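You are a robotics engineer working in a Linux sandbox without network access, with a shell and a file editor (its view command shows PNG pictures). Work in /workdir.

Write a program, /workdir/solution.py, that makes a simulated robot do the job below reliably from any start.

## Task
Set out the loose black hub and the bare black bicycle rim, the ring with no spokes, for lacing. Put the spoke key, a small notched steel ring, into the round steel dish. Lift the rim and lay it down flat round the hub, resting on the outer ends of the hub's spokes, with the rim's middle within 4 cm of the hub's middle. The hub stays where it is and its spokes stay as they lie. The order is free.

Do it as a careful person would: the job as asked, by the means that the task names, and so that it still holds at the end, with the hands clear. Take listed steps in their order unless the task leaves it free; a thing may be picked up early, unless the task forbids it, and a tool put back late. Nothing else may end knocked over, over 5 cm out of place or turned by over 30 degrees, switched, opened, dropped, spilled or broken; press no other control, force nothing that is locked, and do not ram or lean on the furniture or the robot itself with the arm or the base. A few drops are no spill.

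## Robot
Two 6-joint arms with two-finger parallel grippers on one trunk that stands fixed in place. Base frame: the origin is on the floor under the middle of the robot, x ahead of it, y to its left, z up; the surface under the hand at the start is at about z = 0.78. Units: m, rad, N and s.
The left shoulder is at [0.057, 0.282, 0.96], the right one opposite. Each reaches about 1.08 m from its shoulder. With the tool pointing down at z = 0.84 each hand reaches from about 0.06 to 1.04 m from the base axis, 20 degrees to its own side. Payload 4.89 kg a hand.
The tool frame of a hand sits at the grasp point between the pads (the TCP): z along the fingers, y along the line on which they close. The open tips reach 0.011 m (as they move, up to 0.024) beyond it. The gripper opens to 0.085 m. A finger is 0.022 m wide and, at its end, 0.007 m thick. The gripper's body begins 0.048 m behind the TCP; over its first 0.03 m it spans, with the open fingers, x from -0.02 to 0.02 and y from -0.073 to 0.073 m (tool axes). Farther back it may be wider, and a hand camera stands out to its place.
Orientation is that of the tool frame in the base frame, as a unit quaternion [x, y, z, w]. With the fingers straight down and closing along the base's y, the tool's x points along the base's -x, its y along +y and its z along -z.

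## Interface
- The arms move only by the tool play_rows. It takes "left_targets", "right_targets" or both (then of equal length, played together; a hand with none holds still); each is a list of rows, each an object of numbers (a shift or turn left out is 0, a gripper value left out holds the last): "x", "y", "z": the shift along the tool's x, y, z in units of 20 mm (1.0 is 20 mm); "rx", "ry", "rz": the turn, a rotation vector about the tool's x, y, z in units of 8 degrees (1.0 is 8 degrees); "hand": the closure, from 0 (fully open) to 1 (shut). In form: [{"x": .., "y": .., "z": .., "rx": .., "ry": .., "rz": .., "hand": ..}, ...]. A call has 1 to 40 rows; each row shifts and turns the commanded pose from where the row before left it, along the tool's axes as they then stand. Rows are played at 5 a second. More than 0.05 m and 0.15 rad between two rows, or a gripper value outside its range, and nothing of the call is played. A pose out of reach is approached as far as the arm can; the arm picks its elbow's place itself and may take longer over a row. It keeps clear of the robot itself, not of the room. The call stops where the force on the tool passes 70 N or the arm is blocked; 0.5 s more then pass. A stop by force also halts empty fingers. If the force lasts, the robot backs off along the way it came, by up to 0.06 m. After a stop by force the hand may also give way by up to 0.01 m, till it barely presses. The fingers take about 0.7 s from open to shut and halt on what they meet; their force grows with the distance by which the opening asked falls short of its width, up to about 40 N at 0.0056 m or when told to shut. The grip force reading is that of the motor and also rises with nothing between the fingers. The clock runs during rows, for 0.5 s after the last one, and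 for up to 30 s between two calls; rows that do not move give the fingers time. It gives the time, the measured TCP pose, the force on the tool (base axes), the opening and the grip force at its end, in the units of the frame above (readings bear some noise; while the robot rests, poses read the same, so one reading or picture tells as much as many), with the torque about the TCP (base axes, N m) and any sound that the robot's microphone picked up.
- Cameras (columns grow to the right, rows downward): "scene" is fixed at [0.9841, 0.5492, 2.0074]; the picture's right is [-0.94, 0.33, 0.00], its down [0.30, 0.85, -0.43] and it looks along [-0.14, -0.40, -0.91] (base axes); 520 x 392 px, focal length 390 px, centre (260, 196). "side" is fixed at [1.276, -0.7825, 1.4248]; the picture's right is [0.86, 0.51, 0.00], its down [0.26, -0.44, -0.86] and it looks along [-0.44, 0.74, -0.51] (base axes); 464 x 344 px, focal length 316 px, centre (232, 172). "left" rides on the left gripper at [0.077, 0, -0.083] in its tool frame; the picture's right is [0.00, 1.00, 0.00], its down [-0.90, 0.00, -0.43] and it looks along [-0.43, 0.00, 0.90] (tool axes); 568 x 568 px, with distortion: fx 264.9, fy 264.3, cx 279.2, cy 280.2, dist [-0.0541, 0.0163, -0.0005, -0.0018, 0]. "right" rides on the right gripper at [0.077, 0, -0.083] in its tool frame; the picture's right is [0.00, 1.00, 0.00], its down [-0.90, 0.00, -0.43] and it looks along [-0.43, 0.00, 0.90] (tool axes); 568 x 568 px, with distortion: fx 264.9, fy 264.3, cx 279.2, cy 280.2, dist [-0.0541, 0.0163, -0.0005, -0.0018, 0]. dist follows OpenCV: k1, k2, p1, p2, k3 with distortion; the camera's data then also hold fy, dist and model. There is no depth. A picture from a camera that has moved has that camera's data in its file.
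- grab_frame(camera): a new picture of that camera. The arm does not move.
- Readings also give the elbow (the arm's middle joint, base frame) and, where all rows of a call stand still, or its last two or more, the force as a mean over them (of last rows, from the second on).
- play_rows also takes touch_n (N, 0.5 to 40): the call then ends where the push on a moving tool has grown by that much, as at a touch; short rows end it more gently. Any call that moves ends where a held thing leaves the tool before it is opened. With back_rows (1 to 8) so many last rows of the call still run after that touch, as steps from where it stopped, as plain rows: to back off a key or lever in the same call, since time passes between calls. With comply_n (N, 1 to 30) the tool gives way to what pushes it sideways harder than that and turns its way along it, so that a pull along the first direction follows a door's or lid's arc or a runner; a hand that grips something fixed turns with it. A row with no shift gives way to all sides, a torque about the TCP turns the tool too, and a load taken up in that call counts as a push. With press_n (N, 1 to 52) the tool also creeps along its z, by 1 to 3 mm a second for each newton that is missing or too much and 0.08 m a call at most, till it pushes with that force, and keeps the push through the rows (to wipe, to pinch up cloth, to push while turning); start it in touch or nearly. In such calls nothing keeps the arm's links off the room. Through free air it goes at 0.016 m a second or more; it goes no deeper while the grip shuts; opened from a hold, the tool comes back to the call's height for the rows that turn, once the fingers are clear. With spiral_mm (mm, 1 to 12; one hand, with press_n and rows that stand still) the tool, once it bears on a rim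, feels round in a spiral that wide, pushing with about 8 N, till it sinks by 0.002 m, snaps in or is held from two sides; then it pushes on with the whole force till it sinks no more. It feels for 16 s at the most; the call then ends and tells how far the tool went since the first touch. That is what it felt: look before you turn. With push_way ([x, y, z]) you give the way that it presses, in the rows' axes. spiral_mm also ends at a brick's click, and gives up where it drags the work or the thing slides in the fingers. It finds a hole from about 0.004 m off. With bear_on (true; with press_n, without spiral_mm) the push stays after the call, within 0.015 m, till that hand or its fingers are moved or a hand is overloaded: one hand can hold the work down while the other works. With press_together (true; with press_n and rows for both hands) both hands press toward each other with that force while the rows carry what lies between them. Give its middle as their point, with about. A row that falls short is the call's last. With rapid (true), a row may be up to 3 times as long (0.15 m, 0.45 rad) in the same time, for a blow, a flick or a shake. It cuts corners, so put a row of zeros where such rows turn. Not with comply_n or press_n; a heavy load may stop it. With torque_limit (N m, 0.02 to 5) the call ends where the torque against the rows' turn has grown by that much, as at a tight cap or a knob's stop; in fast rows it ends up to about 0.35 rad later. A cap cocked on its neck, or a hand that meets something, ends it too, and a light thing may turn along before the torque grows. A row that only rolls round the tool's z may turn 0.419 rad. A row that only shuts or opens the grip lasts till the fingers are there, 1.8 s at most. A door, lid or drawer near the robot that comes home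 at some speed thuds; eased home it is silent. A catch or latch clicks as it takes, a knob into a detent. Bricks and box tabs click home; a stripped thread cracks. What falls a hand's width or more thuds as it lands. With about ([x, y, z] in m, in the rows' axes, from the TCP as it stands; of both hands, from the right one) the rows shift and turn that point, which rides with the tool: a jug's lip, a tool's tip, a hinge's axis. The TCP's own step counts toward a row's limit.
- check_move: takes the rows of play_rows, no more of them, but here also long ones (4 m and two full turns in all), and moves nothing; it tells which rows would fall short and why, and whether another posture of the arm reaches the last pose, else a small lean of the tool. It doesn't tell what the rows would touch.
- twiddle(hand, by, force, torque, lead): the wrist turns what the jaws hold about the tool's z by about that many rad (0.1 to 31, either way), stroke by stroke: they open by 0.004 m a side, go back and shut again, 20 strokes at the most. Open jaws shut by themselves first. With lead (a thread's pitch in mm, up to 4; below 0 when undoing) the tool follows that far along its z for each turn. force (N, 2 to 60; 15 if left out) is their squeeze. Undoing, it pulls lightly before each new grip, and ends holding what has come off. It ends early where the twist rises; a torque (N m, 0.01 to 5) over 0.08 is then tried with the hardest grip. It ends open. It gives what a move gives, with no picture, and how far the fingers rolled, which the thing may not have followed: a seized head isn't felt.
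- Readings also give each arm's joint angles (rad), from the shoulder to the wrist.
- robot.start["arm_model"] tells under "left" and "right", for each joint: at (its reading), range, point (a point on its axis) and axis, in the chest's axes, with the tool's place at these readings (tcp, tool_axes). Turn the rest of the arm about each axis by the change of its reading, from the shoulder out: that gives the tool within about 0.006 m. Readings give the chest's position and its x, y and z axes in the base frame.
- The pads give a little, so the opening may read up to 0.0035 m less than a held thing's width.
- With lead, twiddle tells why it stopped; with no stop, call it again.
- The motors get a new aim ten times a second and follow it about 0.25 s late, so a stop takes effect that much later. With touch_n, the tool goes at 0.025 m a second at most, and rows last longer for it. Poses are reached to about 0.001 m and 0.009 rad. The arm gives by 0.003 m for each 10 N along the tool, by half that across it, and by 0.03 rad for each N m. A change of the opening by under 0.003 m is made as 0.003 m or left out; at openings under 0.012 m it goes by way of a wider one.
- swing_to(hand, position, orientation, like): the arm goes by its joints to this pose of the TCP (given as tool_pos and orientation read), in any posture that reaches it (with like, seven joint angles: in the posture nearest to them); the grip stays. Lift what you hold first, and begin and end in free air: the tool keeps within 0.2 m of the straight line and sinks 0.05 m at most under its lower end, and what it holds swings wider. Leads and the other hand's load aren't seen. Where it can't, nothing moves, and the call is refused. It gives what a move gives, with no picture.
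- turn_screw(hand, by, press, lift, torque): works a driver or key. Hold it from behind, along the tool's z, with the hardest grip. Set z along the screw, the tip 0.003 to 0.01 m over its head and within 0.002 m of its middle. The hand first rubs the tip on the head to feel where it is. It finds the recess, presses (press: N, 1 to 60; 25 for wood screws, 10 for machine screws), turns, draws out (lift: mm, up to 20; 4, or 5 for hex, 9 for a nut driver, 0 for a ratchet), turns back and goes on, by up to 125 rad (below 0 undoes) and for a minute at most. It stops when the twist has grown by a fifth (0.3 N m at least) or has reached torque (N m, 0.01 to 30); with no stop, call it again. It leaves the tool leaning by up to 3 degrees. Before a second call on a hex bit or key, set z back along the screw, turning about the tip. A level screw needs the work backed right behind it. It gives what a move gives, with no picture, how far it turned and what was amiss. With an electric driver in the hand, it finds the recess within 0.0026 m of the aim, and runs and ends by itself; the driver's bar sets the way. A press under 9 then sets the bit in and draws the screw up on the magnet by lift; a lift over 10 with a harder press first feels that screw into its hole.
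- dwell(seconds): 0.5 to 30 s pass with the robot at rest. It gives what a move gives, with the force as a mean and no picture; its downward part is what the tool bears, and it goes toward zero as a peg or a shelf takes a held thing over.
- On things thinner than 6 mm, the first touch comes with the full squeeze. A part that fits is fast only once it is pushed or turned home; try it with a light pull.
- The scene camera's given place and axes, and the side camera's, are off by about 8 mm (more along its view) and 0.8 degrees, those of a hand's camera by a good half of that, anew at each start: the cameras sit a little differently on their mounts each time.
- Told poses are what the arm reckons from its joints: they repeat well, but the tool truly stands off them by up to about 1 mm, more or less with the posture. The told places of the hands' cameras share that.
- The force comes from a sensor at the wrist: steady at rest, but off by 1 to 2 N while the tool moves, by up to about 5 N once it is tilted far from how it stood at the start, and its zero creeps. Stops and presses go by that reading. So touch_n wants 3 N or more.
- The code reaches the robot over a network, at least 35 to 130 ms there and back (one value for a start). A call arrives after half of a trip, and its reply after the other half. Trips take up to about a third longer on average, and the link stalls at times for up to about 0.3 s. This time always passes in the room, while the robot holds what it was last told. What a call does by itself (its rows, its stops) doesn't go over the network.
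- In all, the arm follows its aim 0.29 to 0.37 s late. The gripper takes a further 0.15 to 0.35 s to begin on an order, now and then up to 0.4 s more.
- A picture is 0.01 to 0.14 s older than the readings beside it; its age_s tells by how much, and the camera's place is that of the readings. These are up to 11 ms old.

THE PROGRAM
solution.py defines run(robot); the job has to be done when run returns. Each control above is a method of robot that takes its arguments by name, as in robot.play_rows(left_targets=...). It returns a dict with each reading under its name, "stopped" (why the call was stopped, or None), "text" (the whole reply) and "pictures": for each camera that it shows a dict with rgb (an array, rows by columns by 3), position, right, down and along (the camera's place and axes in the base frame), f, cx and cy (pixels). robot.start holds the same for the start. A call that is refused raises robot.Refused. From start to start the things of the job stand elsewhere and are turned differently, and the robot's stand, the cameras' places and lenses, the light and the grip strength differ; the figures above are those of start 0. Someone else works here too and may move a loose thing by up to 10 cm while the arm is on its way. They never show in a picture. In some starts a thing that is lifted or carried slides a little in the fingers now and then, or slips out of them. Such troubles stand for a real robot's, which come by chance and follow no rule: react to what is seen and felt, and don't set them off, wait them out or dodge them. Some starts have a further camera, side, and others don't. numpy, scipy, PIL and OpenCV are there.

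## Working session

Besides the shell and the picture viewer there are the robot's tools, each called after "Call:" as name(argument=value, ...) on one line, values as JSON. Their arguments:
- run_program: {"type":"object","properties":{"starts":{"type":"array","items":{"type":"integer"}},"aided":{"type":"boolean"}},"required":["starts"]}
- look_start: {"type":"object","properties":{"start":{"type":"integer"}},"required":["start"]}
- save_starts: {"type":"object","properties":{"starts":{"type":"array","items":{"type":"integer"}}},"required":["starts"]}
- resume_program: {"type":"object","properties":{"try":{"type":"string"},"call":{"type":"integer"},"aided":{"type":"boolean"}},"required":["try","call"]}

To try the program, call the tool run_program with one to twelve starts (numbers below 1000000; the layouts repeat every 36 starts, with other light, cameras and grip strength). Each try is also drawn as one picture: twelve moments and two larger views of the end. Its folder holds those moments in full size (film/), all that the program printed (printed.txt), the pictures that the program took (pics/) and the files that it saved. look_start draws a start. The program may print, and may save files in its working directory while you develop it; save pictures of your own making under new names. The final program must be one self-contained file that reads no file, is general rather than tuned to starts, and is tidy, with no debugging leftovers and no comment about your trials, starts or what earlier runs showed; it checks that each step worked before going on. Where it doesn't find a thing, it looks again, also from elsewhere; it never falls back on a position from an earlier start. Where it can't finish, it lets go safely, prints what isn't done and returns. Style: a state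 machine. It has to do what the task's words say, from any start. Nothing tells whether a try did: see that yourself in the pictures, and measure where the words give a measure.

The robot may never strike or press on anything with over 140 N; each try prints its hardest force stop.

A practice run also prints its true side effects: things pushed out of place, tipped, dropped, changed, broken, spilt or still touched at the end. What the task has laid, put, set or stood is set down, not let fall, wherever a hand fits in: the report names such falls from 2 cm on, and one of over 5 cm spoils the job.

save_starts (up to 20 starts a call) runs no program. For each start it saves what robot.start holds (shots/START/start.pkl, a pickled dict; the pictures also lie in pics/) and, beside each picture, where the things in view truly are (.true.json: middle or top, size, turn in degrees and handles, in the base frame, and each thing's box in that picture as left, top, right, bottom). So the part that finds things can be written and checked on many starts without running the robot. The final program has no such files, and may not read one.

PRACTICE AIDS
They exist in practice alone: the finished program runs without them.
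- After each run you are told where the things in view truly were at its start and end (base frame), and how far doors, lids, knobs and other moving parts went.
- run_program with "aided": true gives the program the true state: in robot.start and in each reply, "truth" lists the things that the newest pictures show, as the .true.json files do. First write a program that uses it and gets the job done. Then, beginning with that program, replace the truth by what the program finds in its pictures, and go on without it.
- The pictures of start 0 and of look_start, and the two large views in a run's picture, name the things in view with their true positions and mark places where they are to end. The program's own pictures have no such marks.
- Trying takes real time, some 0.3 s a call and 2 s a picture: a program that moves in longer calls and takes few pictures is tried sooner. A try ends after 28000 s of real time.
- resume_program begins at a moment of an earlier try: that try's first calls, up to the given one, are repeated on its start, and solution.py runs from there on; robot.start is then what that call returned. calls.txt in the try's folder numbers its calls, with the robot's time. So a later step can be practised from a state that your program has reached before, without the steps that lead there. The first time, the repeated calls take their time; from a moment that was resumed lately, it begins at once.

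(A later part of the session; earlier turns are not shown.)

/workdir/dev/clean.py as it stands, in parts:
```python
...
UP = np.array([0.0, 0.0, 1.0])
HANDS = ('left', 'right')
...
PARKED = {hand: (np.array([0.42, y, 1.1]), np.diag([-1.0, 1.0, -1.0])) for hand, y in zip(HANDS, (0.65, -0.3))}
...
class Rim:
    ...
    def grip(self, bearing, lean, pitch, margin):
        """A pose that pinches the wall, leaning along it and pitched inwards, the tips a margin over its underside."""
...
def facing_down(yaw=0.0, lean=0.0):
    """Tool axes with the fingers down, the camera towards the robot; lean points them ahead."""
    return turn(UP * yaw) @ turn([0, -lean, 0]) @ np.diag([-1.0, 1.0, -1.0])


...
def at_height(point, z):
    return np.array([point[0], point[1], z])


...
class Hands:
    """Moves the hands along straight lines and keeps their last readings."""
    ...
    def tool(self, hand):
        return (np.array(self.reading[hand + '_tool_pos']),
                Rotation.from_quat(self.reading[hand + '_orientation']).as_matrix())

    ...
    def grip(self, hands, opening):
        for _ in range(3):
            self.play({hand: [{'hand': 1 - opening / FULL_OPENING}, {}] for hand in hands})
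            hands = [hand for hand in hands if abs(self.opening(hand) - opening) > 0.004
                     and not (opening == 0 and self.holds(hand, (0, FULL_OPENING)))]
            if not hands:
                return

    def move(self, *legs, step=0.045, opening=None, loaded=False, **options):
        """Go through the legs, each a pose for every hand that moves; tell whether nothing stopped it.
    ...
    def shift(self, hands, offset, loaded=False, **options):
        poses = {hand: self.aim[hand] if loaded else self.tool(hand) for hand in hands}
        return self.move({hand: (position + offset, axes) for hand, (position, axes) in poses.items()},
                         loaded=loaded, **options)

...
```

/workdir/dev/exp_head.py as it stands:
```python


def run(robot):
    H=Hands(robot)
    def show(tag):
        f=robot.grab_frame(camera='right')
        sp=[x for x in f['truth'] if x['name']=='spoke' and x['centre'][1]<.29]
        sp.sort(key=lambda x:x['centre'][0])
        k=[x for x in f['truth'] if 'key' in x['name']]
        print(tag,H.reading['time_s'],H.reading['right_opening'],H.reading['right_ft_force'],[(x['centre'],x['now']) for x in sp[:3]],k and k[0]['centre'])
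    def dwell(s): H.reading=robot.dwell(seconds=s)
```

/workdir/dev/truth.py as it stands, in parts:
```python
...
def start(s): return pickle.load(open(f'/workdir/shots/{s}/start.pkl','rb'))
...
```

Call:
resume_program(try="011_start34", call=29, aided=true)

```text
start 34: the program ran to its end; ended at 66 s after 29 calls; force stops 0; side effects: spoke was changed; spoke key is still touched; picture: runs/013_start34/film.png
truly, at the start (base frame, m): spoke key middle [0.526, 0.031, 0.784], turned 94.0 degrees; steel parts dish middle [0.389, -0.191, 0.801], turned -42.0 degrees; bicycle rim middle [1.046, 0.246, 0.799], turned -87.0 degrees; spoked rear hub middle [0.637, 0.29, 0.812], turned -90.0 degrees; reflector bag middle [0.632, -0.214, 0.811], turned -90.0 degrees; spoke middle [0.622, 0.429, 0.809], turned to 80.3 degrees (shut -132.0, open 132.0); spoke middle [0.546, 0.422, 0.805], turned to 61.5 degrees (shut -132.0, open 132.0); spoke middle [0.653, 0.433, 0.808], turned to 69.9 degrees (shut -132.0, open 132.0); spoke middle [0.619, 0.442, 0.804], turned to 38.1 degrees (shut -132.0, open 132.0); spoke middle [0.561, 0.437, 0.798], turned to 17.8 degrees (shut -132.0, open 132.0); spoke middle [0.657, 0.444, 0.802], turned to 27.4 degrees (shut -132.0, open 132.0); spoke middle [0.616, 0.445, 0.796], turned to -5.2 degrees (shut -132.0, open 132.0); spoke middle [0.611, 0.424, 0.787], turned to -89.2 degrees (shut -132.0, open 132.0); spoke middle [0.601, 0.431, 0.788], turned to -68.9 degrees (shut -132.0, open 132.0); spoke middle [0.582, 0.441, 0.791], turned to -25.8 degrees (shut -132.0, open 132.0); spoke middle [0.614, 0.438, 0.79], turned to -48.0 degrees (shut -132.0, open 132.0)
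truly, at the end (base frame, m): spoke key middle [0.506, -0.004, 0.806], turned 94.0 degrees; steel parts dish middle [0.389, -0.191, 0.801], turned -42.0 degrees; bicycle rim middle [1.046, 0.246, 0.799], turned -87.0 degrees; spoked rear hub middle [0.637, 0.292, 0.813], turned -91.0 degrees; spoke middle [0.58, 0.141, 0.8], turned to -23.3 degrees (shut -132.0, open 132.0); spoke middle [0.59, 0.14, 0.792], turned to 20.1 degrees (shut -132.0, open 132.0); spoke middle [0.57, 0.153, 0.806], turned to -66.3 degrees (shut -132.0, open 132.0); spoke middle [0.614, 0.137, 0.798], turned to -0.7 degrees (shut -132.0, open 132.0); spoke middle [0.611, 0.143, 0.791], turned to 42.3 degrees (shut -132.0, open 132.0); spoke middle [0.602, 0.149, 0.789], turned to 63.3 degrees (shut -132.0, open 132.0); spoke middle [0.618, 0.142, 0.805], turned to -43.9 degrees (shut -132.0, open 132.0); spoke middle [0.54, 0.181, 0.808], turned to -108.3 degrees (shut -132.0, open 132.0); spoke middle [0.622, 0.156, 0.81], turned to -85.8 degrees (shut -132.0, open 132.0); spoke middle [0.658, 0.137, 0.8], turned to -11.5 degrees (shut -132.0, open 132.0); spoke middle [0.656, 0.144, 0.807], turned to -54.5 degrees (shut -132.0, open 132.0); spoke middle [0.661, 0.14, 0.792], turned to 31.7 degrees (shut -132.0, open 132.0)
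truly, parts that move: spoke turns from -132 (shut) to 132 (open) degrees: 80.3 at the start, 80.3 to 80.3 on the way, 80.3 at the end; spoke turns from -132 (shut) to 132 (open) degrees: 61.5 at the start, 61.5 to 61.5 on the way, 61.5 at the end; spoke turns from -132 (shut) to 132 (open) degrees: 69.9 at the start, 69.9 to 69.9 on the way, 69.9 at the end; spoke turns from -132 (shut) to 132 (open) degrees: 38.1 at the start, 38.1 to 38.1 on the way, 38.1 at the end; spoke turns from -132 (shut) to 132 (open) degrees: 17.8 at the start, 17.8 to 17.8 on the way, 17.8 at the end; spoke turns from -132 (shut) to 132 (open) degrees: 27.4 at the start, 27.4 to 27.4 on the way, 27.4 at the end; spoke turns from -132 (shut) to 132 (open) degrees: -5.2 at the start, -5.2 to -5.2 on the way, -5.2 at the end; spoke turns from -132 (shut) to 132 (open) degrees: -89.2 at the start, -89.2 to -89.2 on the way, -89.2 at the end
down 36.4 0.0566 [-0.3, -0.2, 0.3] [([0.559, 0.166, 0.812], -100.4), ([0.569, 0.148, 0.81], -59.0), ([0.579, 0.137, 0.799], -17.9)] [0.526, 0.031, 0.784]
wait 40.0 0.0566 [-0.4, -0.4, 0.1] [([0.559, 0.166, 0.812], -100.4), ([0.569, 0.148, 0.81], -59.0), ([0.579, 0.137, 0.799], -17.9)] [0.526, 0.031, 0.784]
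grip 42.1 0.0417 [-0.2, -0.5, 0.1] [([0.56, 0.166, 0.812], -100.4), ([0.569, 0.148, 0.81], -59.0), ([0.579, 0.137, 0.799], -17.9)] [0.526, 0.031, 0.785]
wait 45.8 0.0417 [-0.1, -0.2, 0.2] [([0.56, 0.166, 0.812], -100.4), ([0.569, 0.148, 0.81], -59.0), ([0.579, 0.137, 0.799], -17.9)] [0.526, 0.031, 0.785]
up 46.7 0.0417 [0.0, -0.5, -0.4] [([0.56, 0.166, 0.813], -100.0), ([0.569, 0.148, 0.811], -58.6), ([0.579, 0.137, 0.799], -17.9)] [0.526, 0.031, 0.786]
slide 47.6 0.0417 [-0.5, -0.1, -0.7] [([0.559, 0.167, 0.81], -101.9), ([0.569, 0.148, 0.811], -58.6), ([0.579, 0.138, 0.799], -18.0)] [0.521, 0.022, 0.787]
wait 50.2 0.0417 [-0.6, -0.1, -0.7] [([0.553, 0.17, 0.808], -103.5), ([0.569, 0.148, 0.811], -59.4), ([0.579, 0.138, 0.799], -18.9)] [0.521, 0.022, 0.787]
slide 51.2 0.0417 [0.1, 0.1, -0.5] [([0.55, 0.172, 0.808], -103.9), ([0.569, 0.149, 0.811], -59.9), ([0.579, 0.138, 0.799], -19.1)] [0.516, 0.014, 0.786]
wait 53.8 0.0417 [0.0, -0.1, -0.4] [([0.543, 0.176, 0.808], -105.0), ([0.57, 0.15, 0.806], -62.9), ([0.579, 0.139, 0.799], -19.9)] [0.516, 0.014, 0.786]
slide 54.7 0.0417 [-0.4, -0.8, -0.7] [([0.541, 0.177, 0.808], -105.4), ([0.57, 0.15, 0.806], -63.2), ([0.579, 0.139, 0.799], -20.1)] [0.511, 0.005, 0.787]
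wait 57.3 0.0417 [-0.3, -0.4, -0.7] [([0.54, 0.178, 0.808], -106.0), ([0.57, 0.151, 0.806], -64.0), ([0.579, 0.139, 0.799], -20.9)] [0.511, 0.005, 0.787]
slide 58.2 0.0417 [0.2, -0.7, -0.5] [([0.54, 0.179, 0.808], -106.4), ([0.57, 0.151, 0.806], -64.2), ([0.579, 0.139, 0.799], -21.2)] [0.506, -0.004, 0.786]
wait 60.9 0.0417 [0.2, -0.2, -0.5] [([0.54, 0.179, 0.808], -107.0), ([0.57, 0.152, 0.806], -64.9), ([0.58, 0.14, 0.799], -21.9)] [0.506, -0.004, 0.786]
up 61.8 0.0417 [-0.1, 0.0, -0.8] [([0.54, 0.18, 0.808], -107.1), ([0.57, 0.152, 0.806], -65.1), ([0.58, 0.14, 0.799], -22.1)] [0.506, -0.004, 0.806]
wait 66.4 0.0417 [-0.1, 0.1, -0.8] [([0.54, 0.181, 0.808], -108.2), ([0.57, 0.153, 0.806], -66.3), ([0.58, 0.141, 0.8], -23.3)] [0.506, -0.004, 0.806]
```

```bash
cd /workdir && cat dev/clean.py dev/exp_head.py > solution.py; cat >> solution.py <<'E'
    hub=np.array([x for x in robot.start['truth'] if 'hub' in x['name']][0]['centre'])
    H.move({'left':PARKED['left']})
    piv=hub+[-.032,0,.022]; mid=hub+[-.078,-.123,-.004]; tip=2*mid-piv
    d=(tip-piv)*[1,1,0]; d/=norm(d); side=np.cross(d,UP)   # outward
    if side[0]>0: side=-side
    print(tip,side)
    ax=facing_down(np.radians(-20))
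    p=tip-d*.012
    def go(q,z,**k): return H.move({'right':(at_height(q,z),ax)},**k)
    go(p+side*.02,.9,opening=0); go(p+side*.02,.83); show('start'); dwell(5); show('wait')
    go(p+side*.02,.79,step=.002,touch_n=4); H.shift(['right'],UP*.001); z=H.tool('right')[0][2]; print(z); show('beside')
    for gap in (.012,.010,.008):
        go(p+side*gap,z,step=.002); go(p+side*.02,z); show('nudge %.3f'%gap); dwell(6); show('wait')
    go(p+side*.02,.83); go(p,.83); go(p,.79,step=.002,touch_n=4); show('press'); go(p,.83); dwell(8); show('wait')
    # lift the tip and let it fall
    ax=facing_down(np.radians(70)); q=tip-d*.1
    go(q,.87,opening=.03); go(q,.815,step=.005); H.grip(['right'],0); show('pinch'); H.shift(['right'],UP*.006); show('lifted'); H.grip(['right'],.03); show('dropped'); go(q,.87)
    for i in range(3): dwell(5); show('wait')
E
```

```text
(no output)
```

Call:
run_program(starts=[1], aided=true)

```text
start 1: the program ran to its end; ended at 92 s after 46 calls; force stops 0; side effects: spoke was changed; spoke was changed; picture: runs/014_start1/film.png
truly, at the start (base frame, m): spoke key middle [0.385, -0.066, 0.784], turned 33.0 degrees; steel parts dish middle [0.377, -0.213, 0.801], turned 35.0 degrees; bicycle rim middle [1.046, 0.296, 0.799], turned -87.0 degrees; spoked rear hub middle [0.637, 0.34, 0.812], turned -90.0 degrees; reflector bag middle [0.632, -0.164, 0.811], turned -90.0 degrees; spoke middle [0.546, 0.472, 0.805], turned to 61.4 degrees (shut -132.0, open 132.0); spoke middle [0.622, 0.479, 0.809], turned to 80.2 degrees (shut -132.0, open 132.0); spoke middle [0.559, 0.217, 0.808], turned to -102.4 degrees (shut -132.0, open 132.0); spoke middle [0.653, 0.483, 0.808], turned to 69.9 degrees (shut -132.0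, open 132.0); spoke middle [0.619, 0.492, 0.804], turned to 38.1 degrees (shut -132.0, open 132.0); spoke middle [0.561, 0.487, 0.798], turned to 17.8 degrees (shut -132.0, open 132.0); spoke middle [0.622, 0.201, 0.809], turned to -80.5 degrees (shut -132.0, open 132.0); spoke middle [0.569, 0.199, 0.805], turned to -60.9 degrees (shut -132.0, open 132.0); spoke middle [0.653, 0.205, 0.809], turned to -90.7 degrees (shut -132.0, open 132.0); spoke middle [0.616, 0.495, 0.796], turned to -5.2 degrees (shut -132.0, open 132.0); spoke middle [0.611, 0.474, 0.787], turned to -89.2 degrees (shut -132.0, open 132.0)
truly, at the end (base frame, m): spoke key middle [0.385, -0.066, 0.784], turned 33.0 degrees; steel parts dish middle [0.377, -0.213, 0.801], turned 35.0 degrees; bicycle rim middle [1.046, 0.296, 0.799], turned -87.0 degrees; spoked rear hub middle [0.635, 0.346, 0.813], turned -91.0 degrees; spoke middle [0.536, 0.223, 0.807], turned to -73.8 degrees (shut -132.0, open 132.0); spoke middle [0.578, 0.195, 0.801], turned to -29.8 degrees (shut -132.0, open 132.0); spoke middle [0.536, 0.238, 0.808], turned to -114.2 degrees (shut -132.0, open 132.0); spoke middle [0.588, 0.193, 0.793], turned to 13.6 degrees (shut -132.0, open 132.0); spoke middle [0.616, 0.197, 0.806], turned to -50.3 degrees (shut -132.0, open 132.0); spoke middle [0.613, 0.191, 0.799], turned to -7.2 degrees (shut -132.0, open 132.0); spoke middle [0.62, 0.212, 0.81], turned to -92.0 degrees (shut -132.0, open 132.0); spoke middle [0.601, 0.201, 0.789], turned to 57.1 degrees (shut -132.0, open 132.0); spoke middle [0.609, 0.195, 0.792], turned to 35.9 degrees (shut -132.0, open 132.0); spoke middle [0.652, 0.214, 0.81], turned to -102.0 degrees (shut -132.0, open 132.0); spoke middle [0.655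, 0.199, 0.807], turned to -60.9 degrees (shut -132.0, open 132.0); spoke middle [0.657, 0.19, 0.801], turned to -18.0 degrees (shut -132.0, open 132.0)
truly, parts that move: spoke turns from -132 (shut) to 132 (open) degrees: 61.4 at the start, 61.4 to 61.4 on the way, 61.4 at the end; spoke turns from -132 (shut) to 132 (open) degrees: 80.2 at the start, 80.2 to 80.2 on the way, 80.2 at the end; spoke turns from -132 (shut) to 132 (open) degrees: -102.4 at the start, -102.4 to -102.4 on the way, -102.4 at the end; spoke turns from -132 (shut) to 132 (open) degrees: 69.9 at the start, 69.9 to 69.9 on the way, 69.9 at the end; spoke turns from -132 (shut) to 132 (open) degrees: 38.1 at the start, 38.1 to 38.1 on the way, 38.1 at the end; spoke turns from -132 (shut) to 132 (open) degrees: 17.8 at the start, 17.8 to 17.8 on the way, 17.8 at the end; spoke turns from -132 (shut) to 132 (open) degrees: -80.5 at the start, -80.5 to -80.5 on the way, -80.5 at the end; spoke turns from -132 (shut) to 132 (open) degrees: -60.9 at the start, -60.9 to -60.9 on the way, -60.9 at the end
385, -0.066, 0.784]
wait 13.4 0.0 [0.0, 0.0, 0.2] [([0.559, 0.217, 0.808], -102.4), ([0.569, 0.199, 0.805], -60.9), ([0.579, 0.187, 0.798], -17.8)] [0.385, -0.066, 0.784]
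0.8049
beside 18.4 0.0 [0.3, 0.4, 0.1] [([0.559, 0.217, 0.808], -102.4), ([0.569, 0.199, 0.805], -60.9), ([0.579, 0.187, 0.798], -17.8)] [0.385, -0.066, 0.784]
nudge 0.012 21.2 0.0 [0.4, -0.1, -0.1] [([0.559, 0.217, 0.808], -102.6), ([0.569, 0.199, 0.805], -61.1), ([0.579, 0.188, 0.799], -17.9)] [0.385, -0.066, 0.784]
wait 27.9 0.0 [0.3, 0.1, 0.2] [([0.559, 0.217, 0.808], -102.6), ([0.569, 0.199, 0.805], -61.1), ([0.579, 0.188, 0.799], -17.9)] [0.385, -0.066, 0.784]
nudge 0.010 30.9 0.0 [0.5, 0.0, 0.1] [([0.56, 0.217, 0.808], -102.5), ([0.569, 0.199, 0.805], -61.1), ([0.579, 0.188, 0.799], -17.9)] [0.385, -0.066, 0.784]
wait 37.6 0.0 [0.4, 0.0, -0.1] [([0.56, 0.217, 0.808], -102.5), ([0.569, 0.199, 0.805], -61.1), ([0.579, 0.188, 0.799], -17.9)] [0.385, -0.066, 0.784]
nudge 0.008 40.6 0.0 [0.4, -0.2, 0.0] [([0.561, 0.216, 0.808], -102.5), ([0.569, 0.199, 0.805], -61.1), ([0.579, 0.188, 0.799], -17.9)] [0.385, -0.066, 0.784]
wait 47.3 0.0 [0.6, -0.3, -0.2] [([0.561, 0.216, 0.808], -102.5), ([0.569, 0.199, 0.805], -61.1), ([0.579, 0.188, 0.799], -17.9)] [0.385, -0.066, 0.784]
press 52.8 0.0 [0.2, -0.3, 1.8] [([0.561, 0.216, 0.808], -102.5), ([0.569, 0.199, 0.805], -61.1), ([0.579, 0.188, 0.799], -17.9)] [0.385, -0.066, 0.784]
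wait 62.5 0.0 [-0.1, -0.3, -0.4] [([0.561, 0.216, 0.808], -102.5), ([0.569, 0.199, 0.805], -61.1), ([0.579, 0.188, 0.799], -17.9)] [0.385, -0.066, 0.784]
pinch 70.4 0.0026 [1.0, -1.7, 1.0] [([0.555, 0.203, 0.806], -61.2), ([0.56, 0.217, 0.808], -102.3), ([0.579, 0.187, 0.799], -17.8)] [0.385, -0.066, 0.784]
lifted 71.5 0.0019 [0.4, -0.7, -2.5] [([0.555, 0.203, 0.81], -59.9), ([0.559, 0.216, 0.812], -101.1), ([0.578, 0.188, 0.799], -18.5)] [0.385, -0.066, 0.784]
dropped 73.4 0.0301 [-0.1, 0.4, -0.4] [([0.552, 0.206, 0.806], -63.5), ([0.557, 0.22, 0.808], -104.5), ([0.578, 0.189, 0.799], -20.2)] [0.385, -0.066, 0.784]
wait 80.3 0.0301 [0.2, 0.0, -0.6] [([0.537, 0.217, 0.806], -68.3), ([0.54, 0.231, 0.808], -109.0), ([0.578, 0.192, 0.8], -24.4)] [0.385, -0.066, 0.784]
wait 86.1 0.0301 [-0.1, 0.0, -0.6] [([0.536, 0.22, 0.807], -71.1), ([0.537, 0.235, 0.808], -112.0), ([0.578, 0.193, 0.8], -27.2)] [0.385, -0.066, 0.784]
wait 91.8 0.0301 [0.1, -0.4, -0.7] [([0.536, 0.223, 0.807], -73.7), ([0.536, 0.238, 0.808], -114.3), ([0.578, 0.195, 0.801], -29.8)] [0.385, -0.066, 0.784]
```

```bash
cd /workdir
cat dev/clean.py dev/exp_head.py > solution.py; cat >> solution.py <<'E'
    H.grip(['right'],0)
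    p,ax=H.tool('right'); d=np.array([-.33,-.944,0])
    H.move(*({'right':(p+o,ax)} for o in (d*.034,d*.034+UP*.007,UP*.007+d*.008,d*.008-UP*.001)),step=.02); show('pressed'); dwell(3); show('wait')
    H.shift(['right'],UP*.02,step=.004); show('up'); dwell(4); show('wait'); dwell(10); show('wait')
E
```

```text
(no output)
```

Call:
resume_program(try="011_start34", call=29, aided=true)

```text
start 34: the program ran to its end; ended at 61 s after 11 calls; force stops 0; side effects: spoke was changed; spoke key is still touched; picture: runs/015_start34/film.png
truly, at the start (base frame, m): spoke key middle [0.526, 0.031, 0.784], turned 94.0 degrees; steel parts dish middle [0.389, -0.191, 0.801], turned -42.0 degrees; bicycle rim middle [1.046, 0.246, 0.799], turned -87.0 degrees; spoked rear hub middle [0.637, 0.29, 0.812], turned -90.0 degrees; reflector bag middle [0.632, -0.214, 0.811], turned -90.0 degrees; spoke middle [0.622, 0.429, 0.809], turned to 80.3 degrees (shut -132.0, open 132.0); spoke middle [0.546, 0.422, 0.805], turned to 61.5 degrees (shut -132.0, open 132.0); spoke middle [0.653, 0.433, 0.808], turned to 69.9 degrees (shut -132.0, open 132.0); spoke middle [0.619, 0.442, 0.804], turned to 38.1 degrees (shut -132.0, open 132.0); spoke middle [0.561, 0.437, 0.798], turned to 17.8 degrees (shut -132.0, open 132.0); spoke middle [0.657, 0.444, 0.802], turned to 27.4 degrees (shut -132.0, open 132.0); spoke middle [0.616, 0.445, 0.796], turned to -5.2 degrees (shut -132.0, open 132.0); spoke middle [0.611, 0.424, 0.787], turned to -89.2 degrees (shut -132.0, open 132.0); spoke middle [0.601, 0.431, 0.788], turned to -68.9 degrees (shut -132.0, open 132.0); spoke middle [0.582, 0.441, 0.791], turned to -25.8 degrees (shut -132.0, open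 132.0); spoke middle [0.614, 0.438, 0.79], turned to -48.0 degrees (shut -132.0, open 132.0)
truly, at the end (base frame, m): spoke key middle [0.524, 0.023, 0.804], turned 92.0 degrees; steel parts dish middle [0.389, -0.191, 0.801], turned -42.0 degrees; bicycle rim middle [1.046, 0.246, 0.799], turned -87.0 degrees; spoked rear hub middle [0.637, 0.293, 0.813], turned -91.0 degrees; spoke middle [0.58, 0.141, 0.8], turned to -23.3 degrees (shut -132.0, open 132.0); spoke middle [0.59, 0.14, 0.792], turned to 20.1 degrees (shut -132.0, open 132.0); spoke middle [0.568, 0.154, 0.806], turned to -66.3 degrees (shut -132.0, open 132.0); spoke middle [0.614, 0.137, 0.798], turned to -0.7 degrees (shut -132.0, open 132.0); spoke middle [0.611, 0.143, 0.791], turned to 42.3 degrees (shut -132.0, open 132.0); spoke middle [0.602, 0.149, 0.789], turned to 63.3 degrees (shut -132.0, open 132.0); spoke middle [0.618, 0.142, 0.805], turned to -43.9 degrees (shut -132.0, open 132.0); spoke middle [0.539, 0.181, 0.808], turned to -108.3 degrees (shut -132.0, open 132.0); spoke middle [0.622, 0.156, 0.81], turned to -85.9 degrees (shut -132.0, open 132.0); spoke middle [0.658, 0.137, 0.8], turned to -11.5 degrees (shut -132.0, open 132.0); spoke middle [0.656, 0.144, 0.807], turned to -54.5 degrees (shut -132.0, open 132.0); spoke middle [0.661, 0.14, 0.792], turned to 31.7 degrees (shut -132.0, open 132.0)
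truly, parts that move: spoke turns from -132 (shut) to 132 (open) degrees: 80.3 at the start, 80.3 to 80.3 on the way, 80.3 at the end; spoke turns from -132 (shut) to 132 (open) degrees: 61.5 at the start, 61.5 to 61.5 on the way, 61.5 at the end; spoke turns from -132 (shut) to 132 (open) degrees: 69.9 at the start, 69.9 to 69.9 on the way, 69.9 at the end; spoke turns from -132 (shut) to 132 (open) degrees: 38.1 at the start, 38.1 to 38.1 on the way, 38.1 at the end; spoke turns from -132 (shut) to 132 (open) degrees: 17.8 at the start, 17.8 to 17.8 on the way, 17.8 at the end; spoke turns from -132 (shut) to 132 (open) degrees: 27.4 at the start, 27.4 to 27.4 on the way, 27.4 at the end; spoke turns from -132 (shut) to 132 (open) degrees: -5.2 at the start, -5.2 to -5.2 on the way, -5.2 at the end; spoke turns from -132 (shut) to 132 (open) degrees: -89.2 at the start, -89.2 to -89.2 on the way, -89.2 at the end
pressed 40.3 0.0413 [-0.6, -2.9, 6.6] [([0.557, 0.168, 0.808], -102.8), ([0.567, 0.15, 0.805], -61.6), ([0.579, 0.138, 0.799], -18.4)] [0.524, 0.023, 0.787]
wait 43.9 0.0413 [-0.3, -1.3, 6.6] [([0.548, 0.172, 0.808], -103.7), ([0.568, 0.15, 0.805], -61.9), ([0.579, 0.138, 0.799], -18.7)] [0.524, 0.023, 0.787]
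up 45.9 0.0413 [-0.2, -0.4, -0.7] [([0.543, 0.175, 0.808], -104.4), ([0.568, 0.15, 0.805], -62.3), ([0.579, 0.138, 0.799], -19.1)] [0.524, 0.023, 0.804]
wait 50.5 0.0413 [-0.2, -0.5, -0.5] [([0.54, 0.178, 0.808], -105.8), ([0.568, 0.151, 0.806], -63.6), ([0.579, 0.139, 0.799], -20.5)] [0.524, 0.023, 0.804]
wait 61.1 0.0413 [-0.3, -0.5, -0.5] [([0.539, 0.181, 0.808], -108.3), ([0.568, 0.154, 0.806], -66.3), ([0.58, 0.141, 0.8], -23.3)] [0.524, 0.023, 0.804]
```

```bash
cd /workdir && cat dev/clean.py dev/exp_head.py > solution.py; cat >> solution.py <<'E'
    H.grip(['right'],0)
    p,ax=H.tool('right'); d=np.array([-.33,-.944,0]); s=np.array([-.944,.33,0])
    H.move(*({'right':(p+o,ax)} for o in (d*.034,d*.034+UP*.007,UP*.007+s*.019,s*.019-UP*.001)),step=.04); show('pressed'); dwell(2); show('wait')
    H.shift(['right'],UP*.02,step=.004); show('up'); dwell(4); show('wait'); dwell(10); show('wait')
E
```

```text
(no output)
```

Call:
resume_program(try="011_start34", call=29, aided=true)

```text
start 34: the program ran to its end; ended at 60 s after 11 calls; force stops 0; side effects: spoke key is still touched; picture: runs/016_start34/film.png
truly, at the start (base frame, m): spoke key middle [0.526, 0.031, 0.784], turned 94.0 degrees; steel parts dish middle [0.389, -0.191, 0.801], turned -42.0 degrees; bicycle rim middle [1.046, 0.246, 0.799], turned -87.0 degrees; spoked rear hub middle [0.637, 0.29, 0.812], turned -90.0 degrees; reflector bag middle [0.632, -0.214, 0.811], turned -90.0 degrees; spoke middle [0.622, 0.429, 0.809], turned to 80.3 degrees (shut -132.0, open 132.0); spoke middle [0.546, 0.422, 0.805], turned to 61.5 degrees (shut -132.0, open 132.0); spoke middle [0.653, 0.433, 0.808], turned to 69.9 degrees (shut -132.0, open 132.0); spoke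 middle [0.619, 0.442, 0.804], turned to 38.1 degrees (shut -132.0, open 132.0); spoke middle [0.561, 0.437, 0.798], turned to 17.8 degrees (shut -132.0, open 132.0); spoke middle [0.657, 0.444, 0.802], turned to 27.4 degrees (shut -132.0, open 132.0); spoke middle [0.616, 0.445, 0.796], turned to -5.2 degrees (shut -132.0, open 132.0); spoke middle [0.611, 0.424, 0.787], turned to -89.2 degrees (shut -132.0, open 132.0); spoke middle [0.601, 0.431, 0.788], turned to -68.9 degrees (shut -132.0, open 132.0); spoke middle [0.582, 0.441, 0.791], turned to -25.8 degrees (shut -132.0, open 132.0); spoke middle [0.614, 0.438, 0.79], turned to -48.0 degrees (shut -132.0, open 132.0)
truly, at the end (base frame, m): spoke key middle [0.508, 0.037, 0.804], turned 93.0 degrees; steel parts dish middle [0.389, -0.191, 0.801], turned -42.0 degrees; bicycle rim middle [1.046, 0.246, 0.799], turned -87.0 degrees; spoked rear hub middle [0.637, 0.29, 0.813], turned -90.0 degrees; spoke middle [0.579, 0.138, 0.799], turned to -18.5 degrees (shut -132.0, open 132.0); spoke middle [0.568, 0.15, 0.805], turned to -61.7 degrees (shut -132.0, open 132.0); spoke middle [0.59, 0.138, 0.791], turned to 24.9 degrees (shut -132.0, open 132.0); spoke middle [0.559, 0.168, 0.808], turned to -103.1 degrees (shut -132.0, open 132.0); spoke middle [0.614, 0.135, 0.797], turned to 4.2 degrees (shut -132.0, open 132.0); spoke middle [0.602, 0.148, 0.788], turned to 68.0 degrees (shut -132.0, open 132.0); spoke middle [0.611, 0.142, 0.79], turned to 47.1 degrees (shut -132.0, open 132.0); spoke middle [0.618, 0.139, 0.804], turned to -39.1 degrees (shut -132.0, open 132.0); spoke middle [0.622, 0.152, 0.809], turned to -81.2 degrees (shut -132.0, open 132.0); spoke middle [0.658, 0.135, 0.799], turned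 to -6.6 degrees (shut -132.0, open 132.0); spoke middle [0.656, 0.141, 0.806], turned to -49.8 degrees (shut -132.0, open 132.0); spoke middle [0.661, 0.139, 0.792], turned to 36.5 degrees (shut -132.0, open 132.0)
truly, parts that move: spoke turns from -132 (shut) to 132 (open) degrees: 80.3 at the start, 80.3 to 80.3 on the way, 80.3 at the end; spoke turns from -132 (shut) to 132 (open) degrees: 61.5 at the start, 61.5 to 61.5 on the way, 61.5 at the end; spoke turns from -132 (shut) to 132 (open) degrees: 69.9 at the start, 69.9 to 69.9 on the way, 69.9 at the end; spoke turns from -132 (shut) to 132 (open) degrees: 38.1 at the start, 38.1 to 38.1 on the way, 38.1 at the end; spoke turns from -132 (shut) to 132 (open) degrees: 17.8 at the start, 17.8 to 17.8 on the way, 17.8 at the end; spoke turns from -132 (shut) to 132 (open) degrees: 27.4 at the start, 27.4 to 27.4 on the way, 27.4 at the end; spoke turns from -132 (shut) to 132 (open) degrees: -5.2 at the start, -5.2 to -5.2 on the way, -5.2 at the end; spoke turns from -132 (shut) to 132 (open) degrees: -89.2 at the start, -89.2 to -89.2 on the way, -89.2 at the end
pressed 39.9 0.0413 [-0.6, -2.0, 4.7] [([0.559, 0.168, 0.808], -103.1), ([0.568, 0.15, 0.805], -61.5), ([0.579, 0.138, 0.799], -18.4)] [0.508, 0.037, 0.786]
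wait 42.5 0.0413 [-0.4, -1.5, 4.8] [([0.559, 0.168, 0.808], -103.2), ([0.568, 0.15, 0.805], -61.6), ([0.579, 0.138, 0.799], -18.5)] [0.509, 0.037, 0.786]
up 44.4 0.0413 [0.0, -0.5, -0.6] [([0.559, 0.168, 0.808], -103.1), ([0.568, 0.15, 0.805], -61.7), ([0.579, 0.138, 0.799], -18.5)] [0.508, 0.037, 0.804]
wait 49.1 0.0413 [-0.1, -0.6, -0.5] [([0.559, 0.168, 0.808], -103.1), ([0.568, 0.15, 0.805], -61.7), ([0.579, 0.138, 0.799], -18.5)] [0.508, 0.037, 0.804]
wait 59.7 0.0413 [-0.1, -0.7, -0.6] [([0.559, 0.168, 0.808], -103.1), ([0.568, 0.15, 0.805], -61.7), ([0.579, 0.138, 0.799], -18.5)] [0.508, 0.037, 0.804]
```

```bash
cd /workdir
sed -n 45,56p runs/011_start34/calls.txt; cat dev/clean.py > solution.py; cat >> solution.py <<'E'


def run(robot):
    H=Hands(robot)
    def show(tag):
        r=[x for x in H.reading['truth'] if x['name']=='bicycle rim'][0]
        print(tag,H.reading['time_s'],r['centre'],r['tilt'],r['foot_top_z'],[(H.reading[h+'_opening'],H.reading[h+'_ft_force'][2],H.reading[h+'_torque']) for h in HANDS])
    print([np.round(H.tool(h)[1][:,2],2) for h in HANDS])
    show('start')
    H.shift(HANDS,UP*.04,loaded=True); show('up')
    H.reading=robot.dwell(seconds=1); show('wait')
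    for i in range(4):
        H.shift(HANDS,UP*.03+[-.005,0,0],loaded=True); show('up')
        H.reading=robot.dwell(seconds=1); show('wait')
E
```

```text
45 61.6 s grab_frame
46 61.7 s grab_frame
47 67.3 s play_rows
48 69.2 s play_rows
49 71.9 s play_rows
50 79.5 s play_rows
51 81.6 s play_rows
52 84.2 s play_rows
53 85.9 s play_rows
54 87.8 s play_rows
55 90.2 s play_rows
56 92.5 s play_rows
```

Call:
resume_program(try="011_start34", call=48, aided=true)

```text
start 34: the program ran to its end; ended at 81 s after 10 calls; force stops 0; side effects: spoke was changed; spoke was changed; rim is still touched; rim doesn't lie flat; picture: runs/017_start34/film.png
truly, at the start (base frame, m): spoke key middle [0.526, 0.031, 0.784], turned 94.0 degrees; steel parts dish middle [0.389, -0.191, 0.801], turned -42.0 degrees; bicycle rim middle [1.046, 0.246, 0.799], turned -87.0 degrees; spoked rear hub middle [0.637, 0.29, 0.812], turned -90.0 degrees; reflector bag middle [0.632, -0.214, 0.811], turned -90.0 degrees; spoke middle [0.622, 0.429, 0.809], turned to 80.3 degrees (shut -132.0, open 132.0); spoke middle [0.546, 0.422, 0.805], turned to 61.5 degrees (shut -132.0, open 132.0); spoke middle [0.653, 0.433, 0.808], turned to 69.9 degrees (shut -132.0, open 132.0); spoke middle [0.619, 0.442, 0.804], turned to 38.1 degrees (shut -132.0, open 132.0); spoke middle [0.561, 0.437, 0.798], turned to 17.8 degrees (shut -132.0, open 132.0); spoke middle [0.657, 0.444, 0.802], turned to 27.4 degrees (shut -132.0, open 132.0); spoke middle [0.616, 0.445, 0.796], turned to -5.2 degrees (shut -132.0, open 132.0); spoke middle [0.611, 0.424, 0.787], turned to -89.2 degrees (shut -132.0, open 132.0); spoke middle [0.601, 0.431, 0.788], turned to -68.9 degrees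 (shut -132.0, open 132.0); spoke middle [0.582, 0.441, 0.791], turned to -25.8 degrees (shut -132.0, open 132.0); spoke middle [0.614, 0.438, 0.79], turned to -48.0 degrees (shut -132.0, open 132.0)
truly, at the end (base frame, m): steel parts dish middle [0.389, -0.191, 0.801], turned -42.0 degrees; bicycle rim middle [1.014, 0.245, 0.926], turned -87.0 degrees; spoked rear hub middle [0.637, 0.295, 0.813], turned -92.0 degrees; cardboard sheet middle [1.093, -0.009, 0.782], turned -90.0 degrees; large brown leaf middle [0.921, 0.622, 0.782], turned -90.0 degrees; clamp bag middle [0.927, -0.186, 0.816], turned -90.0 degrees; bolt bag middle [0.875, -0.222, 0.835], turned -90.0 degrees; green parts bag middle [0.837, -0.18, 0.811], turned -90.0 degrees; small beige leaf middle [0.963, 0.706, 0.783], turned -90.0 degrees; hang tag cord middle [0.926, 0.71, 0.782]; spoke middle [0.733, 0.418, 0.809], turned to 80.9 degrees (shut -132.0, open 132.0); spoke middle [0.715, 0.439, 0.804], turned to 37.9 degrees (shut -132.0, open 132.0); thin green bag middle [1.153, -0.216, 0.807], turned -90.0 degrees; spoke middle [0.705, 0.445, 0.797], turned to -5.7 degrees (shut -132.0, open 132.0); wrapped seat post middle [0.833, -0.261, 0.796], turned -90.0 degrees; spoke middle [0.69, 0.441, 0.79], turned to -48.7 degrees (shut -132.0, open 132.0)
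truly, parts that move: spoke turns from -132 (shut) to 132 (open) degrees: 80.3 at the start, 80.3 to 80.3 on the way, 80.3 at the end; spoke turns from -132 (shut) to 132 (open) degrees: 61.5 at the start, 61.5 to 61.5 on the way, 61.5 at the end; spoke turns from -132 (shut) to 132 (open) degrees: 69.9 at the start, 69.9 to 69.9 on the way, 69.9 at the end; spoke turns from -132 (shut) to 132 (open) degrees: 38.1 at the start, 38.1 to 38.1 on the way, 38.1 at the end; spoke turns from -132 (shut) to 132 (open) degrees: 17.8 at the start, 17.8 to 17.8 on the way, 17.8 at the end; spoke turns from -132 (shut) to 132 (open) degrees: 27.4 at the start, 27.4 to 27.4 on the way, 27.4 at the end; spoke turns from -132 (shut) to 132 (open) degrees: -5.2 at the start, -5.2 to -5.2 on the way, -5.2 at the end; spoke turns from -132 (shut) to 132 (open) degrees: -89.2 at the start, -89.2 to -89.2 on the way, -89.2 at the end
[array([ 0.17,  0.04, -0.98]), array([ 0.49, -0.11, -0.86])]
start 69.2 [1.046, 0.246, 0.799] 0 [0.784, 0.814] [(0.0137, 0.0, [-0.08, -0.07, 0.01]), (0.014, 0.3, [0.0, 0.05, -0.06])]
up 70.1 [1.045, 0.245, 0.829] 6 [0.783, 0.874] [(0.0133, -4.3, [-0.01, 0.01, -0.04]), (0.014, -4.0, [-0.33, 0.3, -0.23])]
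wait 71.6 [1.045, 0.245, 0.83] 6 [0.783, 0.876] [(0.0133, -2.0, [-0.24, 0.07, -0.07]), (0.014, -4.0, [-0.36, 0.03, -0.13])]
up 72.5 [1.039, 0.246, 0.853] 11 [0.783, 0.923] [(0.0133, -3.6, [-0.12, 0.07, -0.18]), (0.014, -3.7, [-0.1, 0.17, -0.45])]
wait 74.0 [1.039, 0.245, 0.854] 11 [0.783, 0.925] [(0.0133, -2.2, [-0.22, -0.05, -0.18]), (0.014, -3.3, [-0.11, 0.17, -0.41])]
up 74.9 [1.031, 0.245, 0.876] 16 [0.782, 0.971] [(0.0129, -3.5, [-0.25, 0.13, -0.3]), (0.014, -3.7, [-0.16, 0.16, -0.5])]
wait 76.5 [1.031, 0.245, 0.877] 16 [0.782, 0.972] [(0.0129, -3.5, [-0.18, 0.01, -0.23]), (0.014, -3.7, [-0.27, 0.06, -0.49])]
up 77.4 [1.023, 0.245, 0.901] 21 [0.782, 1.019] [(0.0129, -4.2, [-0.16, -0.1, -0.33]), (0.0144, -4.1, [-0.24, 0.22, -0.54])]
wait 78.9 [1.023, 0.245, 0.901] 21 [0.782, 1.021] [(0.0129, -2.6, [-0.15, -0.07, -0.31]), (0.0144, -4.0, [-0.22, 0.09, -0.5])]
up 79.8 [1.015, 0.245, 0.925] 26 [0.78, 1.07] [(0.0129, -4.0, [0.0, 0.18, -0.13]), (0.0144, -4.4, [-0.24, 0.19, -0.5])]
wait 81.3 [1.014, 0.245, 0.926] 26 [0.78, 1.071] [(0.0129, -3.0, [-0.02, 0.07, -0.13]), (0.0144, -3.8, [-0.26, 0.18, -0.5])]
```

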